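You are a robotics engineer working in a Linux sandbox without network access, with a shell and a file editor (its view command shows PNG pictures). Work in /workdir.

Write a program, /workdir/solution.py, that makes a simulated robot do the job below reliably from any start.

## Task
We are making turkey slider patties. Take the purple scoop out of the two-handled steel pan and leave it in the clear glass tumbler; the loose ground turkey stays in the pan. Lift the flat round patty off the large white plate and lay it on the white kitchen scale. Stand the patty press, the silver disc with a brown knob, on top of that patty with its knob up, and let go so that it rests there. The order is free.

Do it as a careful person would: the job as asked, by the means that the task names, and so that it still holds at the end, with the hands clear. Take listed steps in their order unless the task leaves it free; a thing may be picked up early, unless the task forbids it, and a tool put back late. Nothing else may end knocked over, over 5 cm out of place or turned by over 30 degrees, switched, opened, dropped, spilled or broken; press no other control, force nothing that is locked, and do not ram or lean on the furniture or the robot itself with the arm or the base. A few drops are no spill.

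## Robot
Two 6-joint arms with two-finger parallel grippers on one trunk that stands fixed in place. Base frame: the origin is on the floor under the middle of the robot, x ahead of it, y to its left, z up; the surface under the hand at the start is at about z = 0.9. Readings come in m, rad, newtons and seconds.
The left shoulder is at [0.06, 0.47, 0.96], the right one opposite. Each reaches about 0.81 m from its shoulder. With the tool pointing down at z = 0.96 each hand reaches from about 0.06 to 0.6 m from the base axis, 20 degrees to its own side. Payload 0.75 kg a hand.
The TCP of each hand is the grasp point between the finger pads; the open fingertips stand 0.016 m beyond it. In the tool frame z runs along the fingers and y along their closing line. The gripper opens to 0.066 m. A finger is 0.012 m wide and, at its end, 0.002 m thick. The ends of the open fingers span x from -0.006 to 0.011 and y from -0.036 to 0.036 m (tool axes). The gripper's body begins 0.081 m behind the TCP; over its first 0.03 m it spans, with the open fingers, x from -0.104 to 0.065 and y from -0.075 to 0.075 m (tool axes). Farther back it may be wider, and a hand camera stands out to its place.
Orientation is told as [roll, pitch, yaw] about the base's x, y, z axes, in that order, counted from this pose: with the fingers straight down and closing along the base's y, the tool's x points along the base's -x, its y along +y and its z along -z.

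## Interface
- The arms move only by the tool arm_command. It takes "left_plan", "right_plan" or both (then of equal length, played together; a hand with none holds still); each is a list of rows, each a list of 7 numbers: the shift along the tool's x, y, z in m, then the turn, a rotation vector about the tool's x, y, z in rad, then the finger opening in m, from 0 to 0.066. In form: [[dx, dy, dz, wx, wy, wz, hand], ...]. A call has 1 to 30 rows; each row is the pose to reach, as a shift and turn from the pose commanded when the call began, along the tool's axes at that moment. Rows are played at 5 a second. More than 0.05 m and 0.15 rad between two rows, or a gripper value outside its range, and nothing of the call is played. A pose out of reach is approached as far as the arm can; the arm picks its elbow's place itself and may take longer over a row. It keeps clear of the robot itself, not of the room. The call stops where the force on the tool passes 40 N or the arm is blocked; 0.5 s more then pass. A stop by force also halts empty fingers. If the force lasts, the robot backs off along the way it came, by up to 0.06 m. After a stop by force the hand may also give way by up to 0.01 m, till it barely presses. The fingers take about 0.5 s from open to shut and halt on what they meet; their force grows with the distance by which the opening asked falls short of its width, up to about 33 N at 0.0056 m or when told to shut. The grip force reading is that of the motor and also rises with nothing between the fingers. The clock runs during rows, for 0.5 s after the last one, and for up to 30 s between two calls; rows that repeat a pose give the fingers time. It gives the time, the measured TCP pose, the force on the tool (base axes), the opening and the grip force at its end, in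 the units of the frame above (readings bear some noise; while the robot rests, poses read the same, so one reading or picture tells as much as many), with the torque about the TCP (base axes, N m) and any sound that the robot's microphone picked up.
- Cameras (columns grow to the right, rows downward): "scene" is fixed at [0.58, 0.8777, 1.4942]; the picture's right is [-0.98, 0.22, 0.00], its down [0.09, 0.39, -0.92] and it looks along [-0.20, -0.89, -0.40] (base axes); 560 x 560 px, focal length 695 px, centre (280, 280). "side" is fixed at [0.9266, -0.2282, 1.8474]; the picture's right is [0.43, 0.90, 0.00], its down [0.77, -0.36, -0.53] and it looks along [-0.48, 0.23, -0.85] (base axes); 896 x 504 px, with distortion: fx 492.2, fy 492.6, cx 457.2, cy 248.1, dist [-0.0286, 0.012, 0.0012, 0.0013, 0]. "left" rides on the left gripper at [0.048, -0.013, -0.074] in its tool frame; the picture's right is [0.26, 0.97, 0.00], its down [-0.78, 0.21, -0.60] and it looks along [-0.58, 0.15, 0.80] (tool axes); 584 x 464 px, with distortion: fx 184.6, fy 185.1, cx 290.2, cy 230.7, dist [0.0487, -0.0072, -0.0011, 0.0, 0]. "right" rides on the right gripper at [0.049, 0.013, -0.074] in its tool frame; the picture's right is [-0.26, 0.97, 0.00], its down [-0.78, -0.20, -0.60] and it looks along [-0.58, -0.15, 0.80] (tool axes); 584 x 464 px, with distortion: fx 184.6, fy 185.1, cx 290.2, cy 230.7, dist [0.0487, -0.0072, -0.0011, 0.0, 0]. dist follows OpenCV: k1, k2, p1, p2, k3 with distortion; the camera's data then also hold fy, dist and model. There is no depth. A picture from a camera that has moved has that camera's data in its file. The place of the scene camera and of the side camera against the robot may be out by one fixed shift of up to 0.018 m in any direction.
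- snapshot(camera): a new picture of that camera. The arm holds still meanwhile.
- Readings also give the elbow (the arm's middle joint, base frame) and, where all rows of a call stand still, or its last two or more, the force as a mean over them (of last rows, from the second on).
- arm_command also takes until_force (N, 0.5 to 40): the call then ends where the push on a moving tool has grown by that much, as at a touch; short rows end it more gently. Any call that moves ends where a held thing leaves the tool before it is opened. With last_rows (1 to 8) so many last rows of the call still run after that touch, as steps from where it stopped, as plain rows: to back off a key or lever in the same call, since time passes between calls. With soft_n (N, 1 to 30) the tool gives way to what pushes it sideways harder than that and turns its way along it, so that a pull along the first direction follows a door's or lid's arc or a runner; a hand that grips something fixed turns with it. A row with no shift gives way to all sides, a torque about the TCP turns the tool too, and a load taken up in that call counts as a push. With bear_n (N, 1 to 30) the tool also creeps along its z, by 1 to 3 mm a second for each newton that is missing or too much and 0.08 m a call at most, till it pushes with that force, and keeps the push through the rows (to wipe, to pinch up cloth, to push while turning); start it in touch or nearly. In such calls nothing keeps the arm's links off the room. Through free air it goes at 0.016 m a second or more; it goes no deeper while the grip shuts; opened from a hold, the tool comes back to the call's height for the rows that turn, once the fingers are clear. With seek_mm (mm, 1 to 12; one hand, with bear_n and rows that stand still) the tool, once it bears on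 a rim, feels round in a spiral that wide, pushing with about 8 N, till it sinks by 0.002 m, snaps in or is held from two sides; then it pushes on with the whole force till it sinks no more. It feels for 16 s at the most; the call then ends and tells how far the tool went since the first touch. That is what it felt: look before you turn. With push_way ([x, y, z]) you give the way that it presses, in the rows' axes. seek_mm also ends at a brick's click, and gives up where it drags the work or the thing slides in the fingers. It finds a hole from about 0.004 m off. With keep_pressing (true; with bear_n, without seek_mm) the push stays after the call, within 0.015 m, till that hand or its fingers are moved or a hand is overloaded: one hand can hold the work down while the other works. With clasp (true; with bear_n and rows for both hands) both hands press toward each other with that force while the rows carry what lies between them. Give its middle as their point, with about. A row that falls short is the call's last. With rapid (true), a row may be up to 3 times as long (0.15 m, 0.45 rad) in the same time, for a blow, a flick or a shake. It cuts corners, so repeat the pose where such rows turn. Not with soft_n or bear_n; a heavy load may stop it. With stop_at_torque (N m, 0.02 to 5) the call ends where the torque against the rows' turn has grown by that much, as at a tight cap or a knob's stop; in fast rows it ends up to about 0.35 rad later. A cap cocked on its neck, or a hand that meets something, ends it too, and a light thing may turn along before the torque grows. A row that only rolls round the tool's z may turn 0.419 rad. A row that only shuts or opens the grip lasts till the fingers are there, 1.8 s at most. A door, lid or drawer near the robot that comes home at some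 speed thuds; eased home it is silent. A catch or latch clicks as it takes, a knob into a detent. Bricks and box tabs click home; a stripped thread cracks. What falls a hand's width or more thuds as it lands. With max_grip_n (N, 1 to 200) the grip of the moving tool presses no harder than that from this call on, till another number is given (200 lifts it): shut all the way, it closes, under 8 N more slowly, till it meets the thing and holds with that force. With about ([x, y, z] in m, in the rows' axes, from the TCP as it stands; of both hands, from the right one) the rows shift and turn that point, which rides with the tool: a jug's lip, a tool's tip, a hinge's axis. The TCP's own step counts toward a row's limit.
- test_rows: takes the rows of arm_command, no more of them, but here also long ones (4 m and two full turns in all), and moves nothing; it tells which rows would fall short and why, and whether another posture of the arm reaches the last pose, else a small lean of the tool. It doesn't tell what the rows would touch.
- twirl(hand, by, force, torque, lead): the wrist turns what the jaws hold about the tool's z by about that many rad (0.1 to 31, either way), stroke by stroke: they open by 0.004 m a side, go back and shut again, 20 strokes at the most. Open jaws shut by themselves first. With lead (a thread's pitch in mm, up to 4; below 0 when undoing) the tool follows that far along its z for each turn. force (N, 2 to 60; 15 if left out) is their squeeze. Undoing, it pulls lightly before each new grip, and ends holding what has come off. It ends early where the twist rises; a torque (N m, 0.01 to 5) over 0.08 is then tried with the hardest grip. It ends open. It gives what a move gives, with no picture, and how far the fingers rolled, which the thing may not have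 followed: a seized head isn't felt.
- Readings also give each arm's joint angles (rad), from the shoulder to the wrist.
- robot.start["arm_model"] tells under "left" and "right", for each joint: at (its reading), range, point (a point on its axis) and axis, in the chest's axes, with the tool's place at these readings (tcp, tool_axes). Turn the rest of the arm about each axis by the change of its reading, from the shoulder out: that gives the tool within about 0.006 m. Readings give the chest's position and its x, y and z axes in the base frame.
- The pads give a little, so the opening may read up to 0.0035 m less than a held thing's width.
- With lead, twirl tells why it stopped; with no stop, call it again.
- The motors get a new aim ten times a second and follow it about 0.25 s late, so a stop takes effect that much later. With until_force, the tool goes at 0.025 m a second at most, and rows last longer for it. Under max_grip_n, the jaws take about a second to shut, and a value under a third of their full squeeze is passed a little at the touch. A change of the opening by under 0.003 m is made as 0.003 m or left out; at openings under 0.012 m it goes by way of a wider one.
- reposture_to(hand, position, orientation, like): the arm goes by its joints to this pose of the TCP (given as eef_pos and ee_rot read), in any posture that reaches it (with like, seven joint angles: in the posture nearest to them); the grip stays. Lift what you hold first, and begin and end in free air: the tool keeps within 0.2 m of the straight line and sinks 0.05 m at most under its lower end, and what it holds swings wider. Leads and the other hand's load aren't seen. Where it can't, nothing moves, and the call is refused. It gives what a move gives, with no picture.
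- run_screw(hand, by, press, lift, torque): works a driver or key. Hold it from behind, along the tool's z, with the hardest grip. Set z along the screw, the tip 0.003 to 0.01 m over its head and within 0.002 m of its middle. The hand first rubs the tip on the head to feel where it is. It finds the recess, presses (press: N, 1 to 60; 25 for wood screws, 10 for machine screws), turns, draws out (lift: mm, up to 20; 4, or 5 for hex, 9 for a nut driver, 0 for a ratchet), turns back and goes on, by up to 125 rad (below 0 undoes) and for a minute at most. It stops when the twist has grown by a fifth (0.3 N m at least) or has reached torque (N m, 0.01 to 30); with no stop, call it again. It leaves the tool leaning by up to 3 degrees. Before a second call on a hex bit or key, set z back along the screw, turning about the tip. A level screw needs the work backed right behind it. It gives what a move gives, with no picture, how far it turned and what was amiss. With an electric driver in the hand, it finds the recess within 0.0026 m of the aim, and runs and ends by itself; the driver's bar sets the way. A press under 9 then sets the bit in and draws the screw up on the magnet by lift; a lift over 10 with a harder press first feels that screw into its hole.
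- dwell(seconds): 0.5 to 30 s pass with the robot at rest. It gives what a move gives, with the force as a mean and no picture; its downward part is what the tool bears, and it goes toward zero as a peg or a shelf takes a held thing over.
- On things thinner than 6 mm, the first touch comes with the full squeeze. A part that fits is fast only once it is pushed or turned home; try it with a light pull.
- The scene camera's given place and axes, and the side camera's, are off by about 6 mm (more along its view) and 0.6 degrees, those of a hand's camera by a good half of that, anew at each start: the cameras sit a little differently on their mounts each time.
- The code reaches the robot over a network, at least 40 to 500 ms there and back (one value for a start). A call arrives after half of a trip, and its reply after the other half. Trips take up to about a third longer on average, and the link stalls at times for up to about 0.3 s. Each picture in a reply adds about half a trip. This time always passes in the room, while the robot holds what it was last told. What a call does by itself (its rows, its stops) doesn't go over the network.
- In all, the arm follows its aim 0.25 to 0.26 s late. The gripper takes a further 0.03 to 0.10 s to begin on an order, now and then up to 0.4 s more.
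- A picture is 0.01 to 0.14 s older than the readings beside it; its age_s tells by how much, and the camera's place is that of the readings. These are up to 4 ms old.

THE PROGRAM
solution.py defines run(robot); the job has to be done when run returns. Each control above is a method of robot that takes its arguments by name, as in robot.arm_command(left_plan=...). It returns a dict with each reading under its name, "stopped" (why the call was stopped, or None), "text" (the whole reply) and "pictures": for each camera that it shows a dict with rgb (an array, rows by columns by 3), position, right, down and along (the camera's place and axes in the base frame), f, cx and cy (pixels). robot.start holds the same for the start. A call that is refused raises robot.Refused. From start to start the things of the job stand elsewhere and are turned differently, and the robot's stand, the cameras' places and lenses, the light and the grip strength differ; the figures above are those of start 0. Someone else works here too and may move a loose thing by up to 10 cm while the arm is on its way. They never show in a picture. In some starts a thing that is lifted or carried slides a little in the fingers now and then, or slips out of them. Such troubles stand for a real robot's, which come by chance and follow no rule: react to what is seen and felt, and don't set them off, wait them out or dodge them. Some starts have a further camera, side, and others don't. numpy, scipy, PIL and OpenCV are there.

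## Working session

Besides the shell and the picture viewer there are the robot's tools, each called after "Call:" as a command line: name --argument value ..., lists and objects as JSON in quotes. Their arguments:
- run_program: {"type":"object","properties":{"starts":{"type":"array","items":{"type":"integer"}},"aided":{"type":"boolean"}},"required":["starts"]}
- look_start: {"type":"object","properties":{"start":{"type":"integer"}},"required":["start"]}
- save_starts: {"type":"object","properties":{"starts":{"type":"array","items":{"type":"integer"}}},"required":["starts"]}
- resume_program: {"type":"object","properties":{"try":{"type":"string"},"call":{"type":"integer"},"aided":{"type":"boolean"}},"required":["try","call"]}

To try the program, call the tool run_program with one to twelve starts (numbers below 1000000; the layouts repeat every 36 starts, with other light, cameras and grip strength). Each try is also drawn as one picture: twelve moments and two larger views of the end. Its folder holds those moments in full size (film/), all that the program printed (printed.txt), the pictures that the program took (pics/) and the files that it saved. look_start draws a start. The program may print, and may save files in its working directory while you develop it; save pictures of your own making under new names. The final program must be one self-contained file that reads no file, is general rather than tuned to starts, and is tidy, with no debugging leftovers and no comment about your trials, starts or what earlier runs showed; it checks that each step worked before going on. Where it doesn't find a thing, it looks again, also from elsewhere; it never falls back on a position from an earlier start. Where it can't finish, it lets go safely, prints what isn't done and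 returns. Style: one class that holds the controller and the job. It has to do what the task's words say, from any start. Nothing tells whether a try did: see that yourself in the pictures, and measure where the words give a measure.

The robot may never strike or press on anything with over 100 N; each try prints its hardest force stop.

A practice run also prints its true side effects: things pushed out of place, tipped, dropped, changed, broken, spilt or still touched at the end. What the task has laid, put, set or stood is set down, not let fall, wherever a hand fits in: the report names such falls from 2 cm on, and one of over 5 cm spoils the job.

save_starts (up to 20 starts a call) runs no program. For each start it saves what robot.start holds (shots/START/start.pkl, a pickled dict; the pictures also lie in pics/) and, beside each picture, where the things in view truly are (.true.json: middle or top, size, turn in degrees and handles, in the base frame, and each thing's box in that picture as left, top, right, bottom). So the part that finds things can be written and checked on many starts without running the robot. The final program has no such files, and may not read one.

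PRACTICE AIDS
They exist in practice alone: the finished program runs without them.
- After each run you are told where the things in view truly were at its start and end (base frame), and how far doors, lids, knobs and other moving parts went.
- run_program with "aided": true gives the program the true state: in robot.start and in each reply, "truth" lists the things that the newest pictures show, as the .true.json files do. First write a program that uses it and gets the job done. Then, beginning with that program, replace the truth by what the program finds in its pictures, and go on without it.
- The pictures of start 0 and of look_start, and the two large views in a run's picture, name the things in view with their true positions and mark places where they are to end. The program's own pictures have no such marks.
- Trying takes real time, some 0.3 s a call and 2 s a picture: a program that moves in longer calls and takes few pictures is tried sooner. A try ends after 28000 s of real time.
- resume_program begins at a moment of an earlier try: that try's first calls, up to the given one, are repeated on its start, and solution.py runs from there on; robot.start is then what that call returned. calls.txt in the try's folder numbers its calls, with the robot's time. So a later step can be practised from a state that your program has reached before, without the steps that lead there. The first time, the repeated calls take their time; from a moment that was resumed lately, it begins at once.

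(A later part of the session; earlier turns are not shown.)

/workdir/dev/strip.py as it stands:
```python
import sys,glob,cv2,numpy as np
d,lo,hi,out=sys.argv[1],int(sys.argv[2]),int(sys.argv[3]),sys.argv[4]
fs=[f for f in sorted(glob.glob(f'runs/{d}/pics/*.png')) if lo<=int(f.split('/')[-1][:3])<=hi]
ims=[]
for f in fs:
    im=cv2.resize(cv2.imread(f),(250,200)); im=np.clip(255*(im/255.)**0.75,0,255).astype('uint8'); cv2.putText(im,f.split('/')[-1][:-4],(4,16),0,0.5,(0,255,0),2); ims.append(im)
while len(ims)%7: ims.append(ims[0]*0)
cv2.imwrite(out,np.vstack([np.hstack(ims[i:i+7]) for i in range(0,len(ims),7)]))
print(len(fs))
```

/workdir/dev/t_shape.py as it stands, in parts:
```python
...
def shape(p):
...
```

```bash
cd /workdir; ls runs/046_start163/pics; python - <<'EOF'
import cv2,glob,numpy as np
ims=[]
for f in sorted(glob.glob('runs/046_start163/pics/*.png'))[-3:]:
    im=cv2.imread(f); im=cv2.resize(im,(int(im.shape[1]*500/im.shape[0]),500)); ims.append(np.clip(255*(im/255.)**0.7,0,255).astype('uint8'))
cv2.imwrite('pics/stop163.png',np.hstack(ims))
EOF
python dev/strip.py 045_start161 75 190 pics/s161.png; python dev/strip.py 045_start157 75 140 pics/s157.png
```

```text
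152_scene.json
152_scene.png
153_side.json
153_side.png
154_right.json
154_right.png
28
16
```

View /workdir/pics/stop163.png

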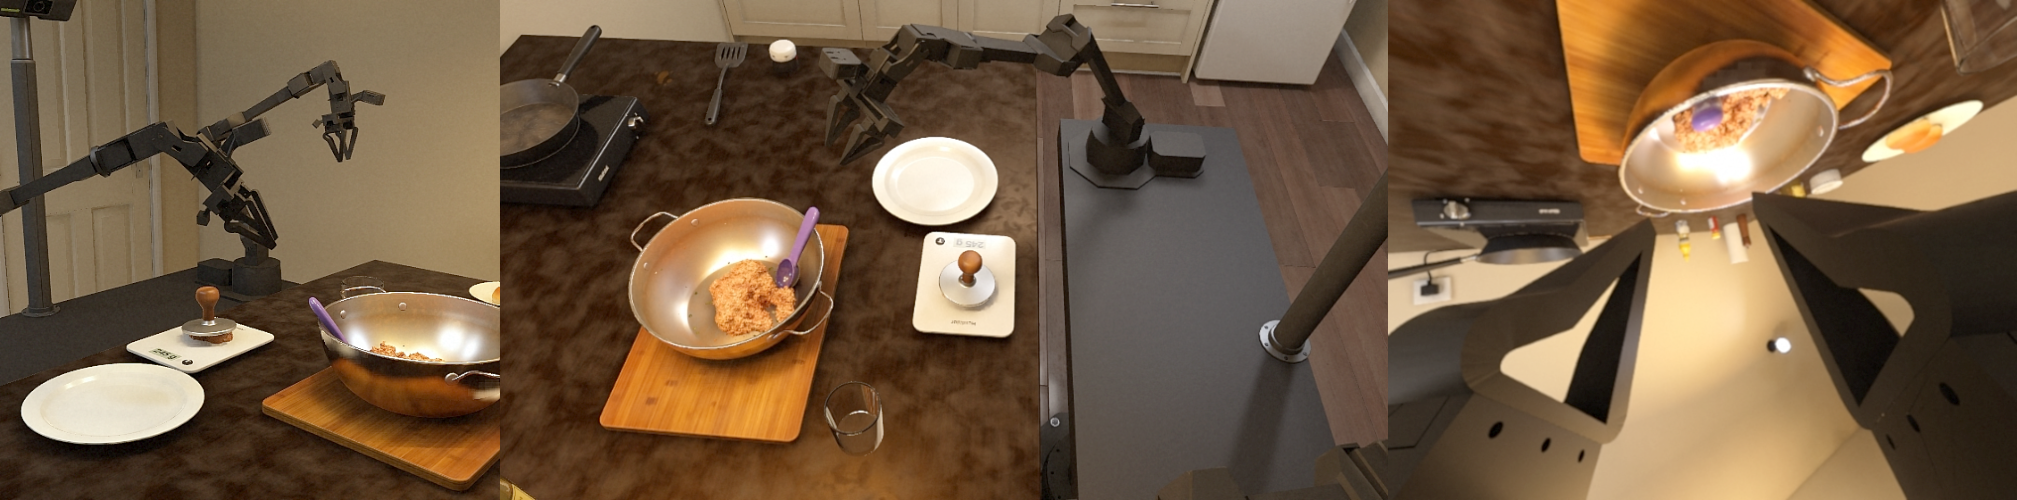

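View /workdir/pics/ends.png

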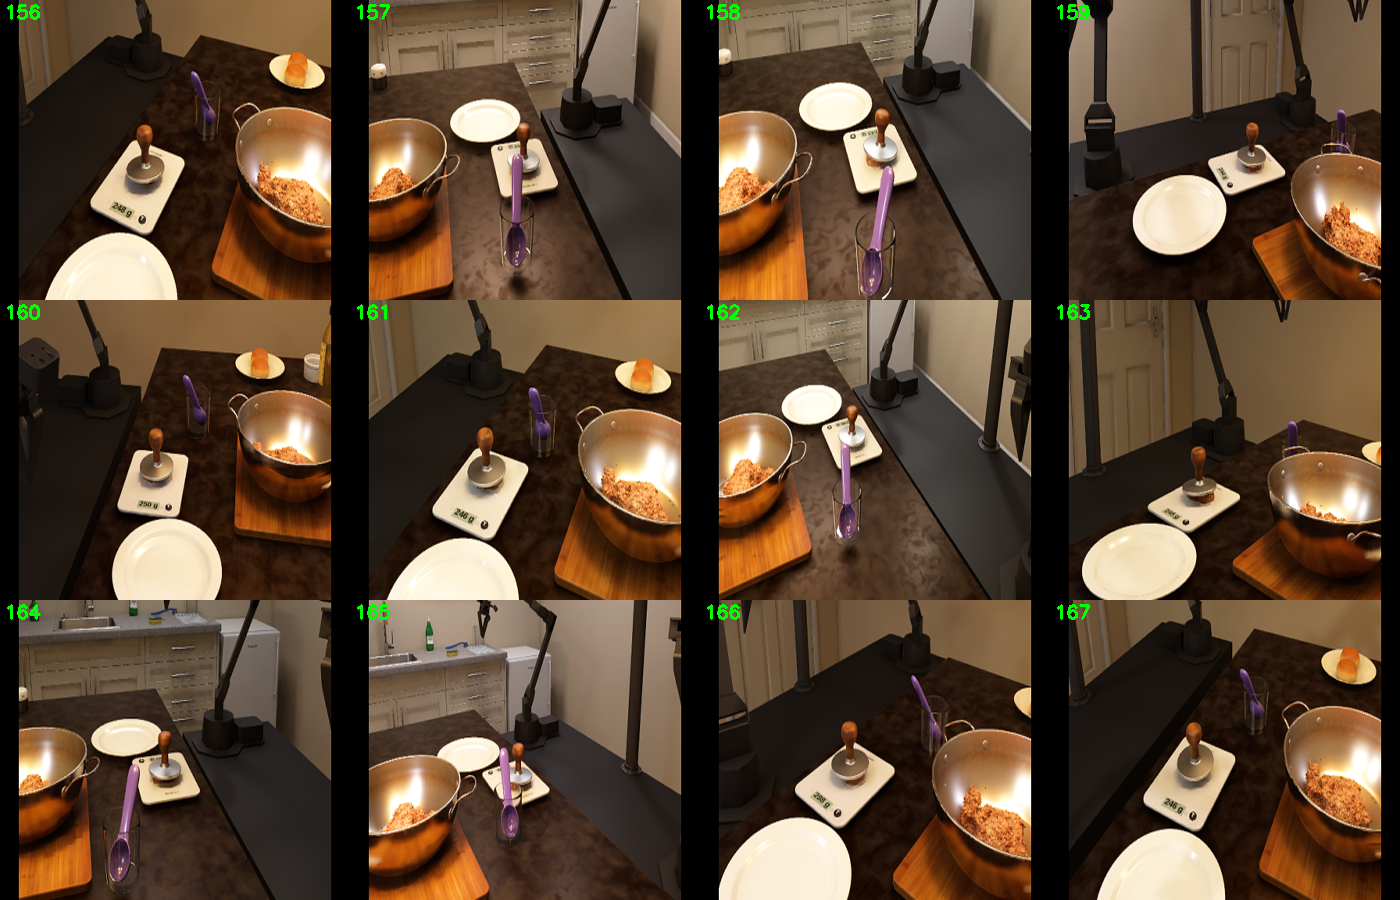

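View /workdir/pics/s161.png

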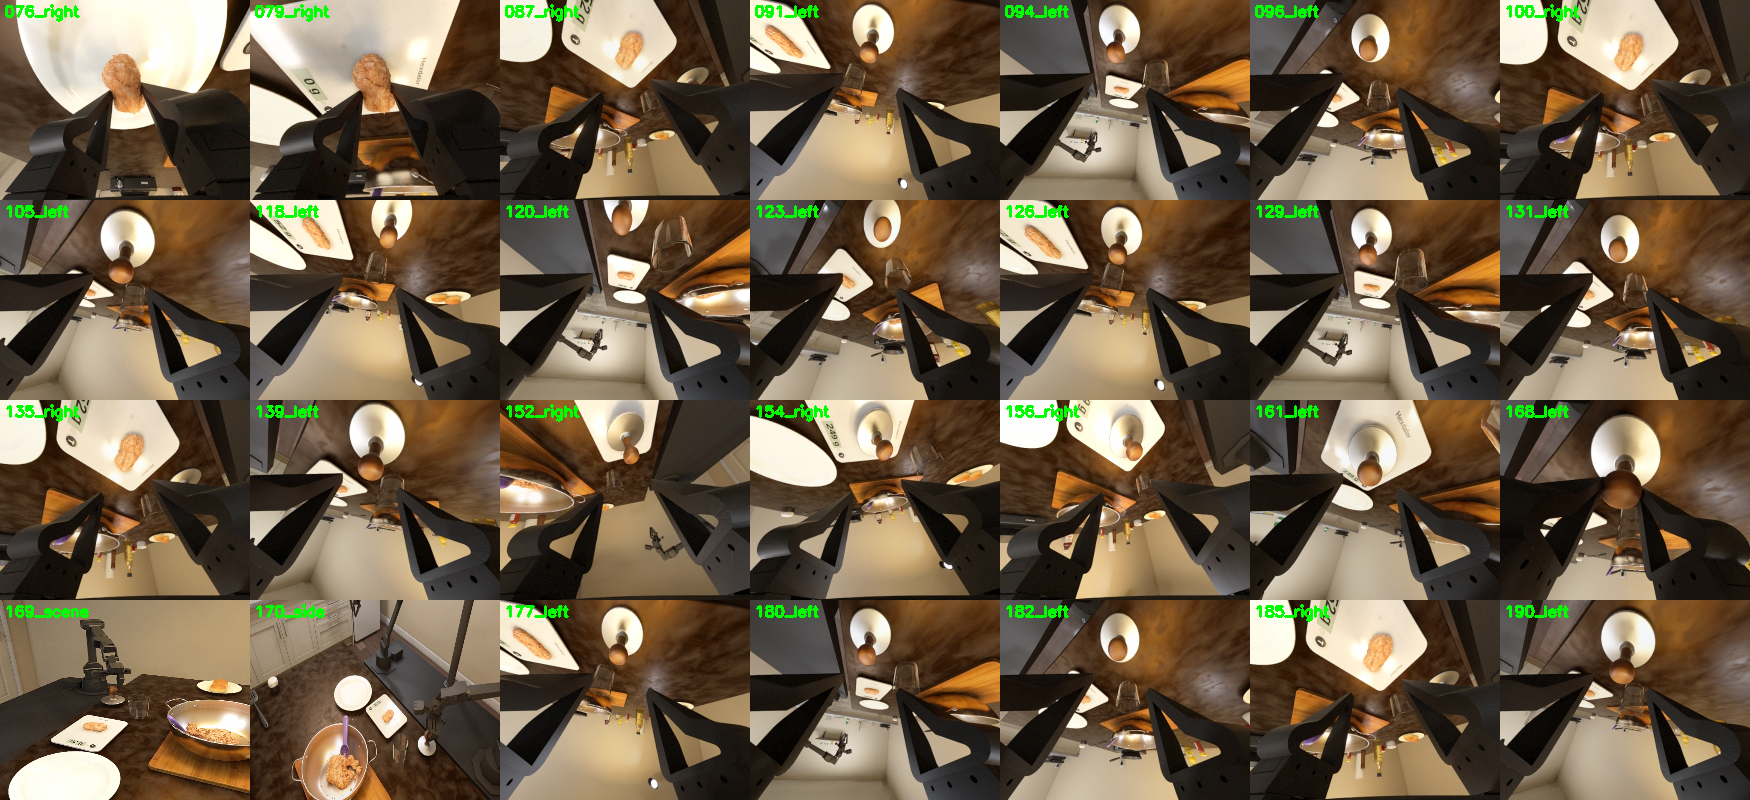

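```bash
cd /workdir; for r in 043_start144 044_start179 045_start167; do cmp solution.py runs/$r/solution.py && echo "same as $r"; done; python -m py_compile solution.py && echo compiles; grep -n -E "^(import|from|class|def run)" solution.py; echo ---; grep -n -i -E "open\(|imread|imwrite|pickle|json|truth|np\.load|np\.save|trial|debug|TODO|earlier run|start [0-9]" solution.py; echo ---; grep -n "print(" solution.py; echo ---; grep -n "#" solution.py | cut -c1-150; head -12 solution.py; echo; grep -H -v '^Done\.$' runs/04[345]_*/printed.txt | sed 's#runs/##; s#/printed.txt##'; grep -l '^Done\.$' runs/04[345]_*/printed.txt | wc -l
```

```text
same as 043_start144
same as 044_start179
same as 045_start167
compiles
7:from itertools import chain, cycle, islice, product
8:from types import SimpleNamespace
10:import cv2
11:import numpy as np
12:from scipy.ndimage import map_coordinates
13:from scipy.optimize import least_squares
14:from scipy.signal import fftconvolve
15:from scipy.spatial.distance import cdist
16:from scipy.spatial.transform import Rotation
593:class Job:
1505:def run(robot):
---
---
1473:            print(f"{step.__name__}: {trouble}")
1502:        print("Not done: " + "; ".join(lacks) if lacks else "Done.")
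---
20:# The arms (m, rad).
26:# The elbow stays well bent: in a stretched arm the joints' friction reads as a force and stops the move.
33:# Corners of one finger in tool axes, with y counted outward from its pad.
38:# Spheres (x, y, z, radius) around one finger and around the rest of a hand; the last one is the wrist.
43:# The middle of the finger pads in tool axes, and spheres around the trunk.
47:# How far each joint rests from its aim after moving up and after moving down, what each metre of reach adds to that,
48:# and how much it may vary.
53:# The calibration: its parts, each with a first guess and that guess's spread.
67:# The things (m); heights count from the table.
71:# The patty is pinched this far beyond its middle, to this share of its width and to this opening at the most.
79:# Level circles that show as edges (radius, height, weight), and the score from which a thing counts as seen.
83:# Upright tubes to keep out of: x, y, inner radius, outer radius and top. The pan's hollow is for fingers to reach into.
92:# Sides to look from: swing about the vertical, tilt and spin of the hand.
95:# Ways round for a level load, best first: how far aside, how far up, and at which parts of the straight way.
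98:# Other ways round: the arm is raised at the shoulder by so much at the start and at the goal.
100:# How far the fingers may stand askew to the scoop's handle and be canted about it, best first.
102:# What a radian of lean takes off the press's score, and how near to the trunk a level load may be carried.
608:        # Grasps at which the scoop was lost, the height to keep while the table is unknown, and a free place for the press.
611:    # Moving.
735:    # Looking. Every picture that shows the plate or the scale refines where the arms and cameras truly are.
830:    # Planning. Arms and what they carry are spheres, the things on the table upright tubes.
939:    # Finding things.
1070:    # Taking and leaving.
1077:        # Fingers that went a little too far would open again if later rows asked for the first opening.
1114:    # The patty.
1189:    # The press.
1260:    # The scoop.
1406:            # Seen from low down the rim shows faintly; that is enough only to confirm the known place.
1436:    # The whole job.
"""Turkey sliders: patty onto the scale, press onto the patty, scoop into the tumbler.

The white plate and the scale serve as landmarks by which the arms and cameras are calibrated. Each thing is found in
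pictures, looked at again from close by before it is taken, and checked in its new place. Poses are 4 x 4 matrices in
the base frame; a posture is an arm's six moving joint angles.
"""
from itertools import chain, cycle, islice, product
from types import SimpleNamespace

import cv2
import numpy as np
from scipy.ndimage import map_coordinates

043_start145:stand_press: the press is no longer where it was
043_start146:stand_press: the press is no longer where it was
043_start147:stand_press: the press is no longer where it was
043_start149:stand_press: the press is no longer where it was
043_start150:lay_patty: the patty is not in the right hand
043_start151:stand_press: the press is no longer where it was
043_start153:stand_press: the press is no longer where it was
044_start175:stand_press: the press is not in the right hand
044_start175:stand_press: the press is not in the left hand
044_start175:move_scoop: the scoop is not in the right hand
044_start178:stand_press: the press is no longer where it was
044_start179:stand_press: the place for the press is out of reach
044_start179:stand_press: the press is not in the left hand
045_start157:stand_press: the press is not in the left hand
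045_start161:stand_press: the press is not in the left hand
045_start161:stand_press: the press is not in the left hand
36
```

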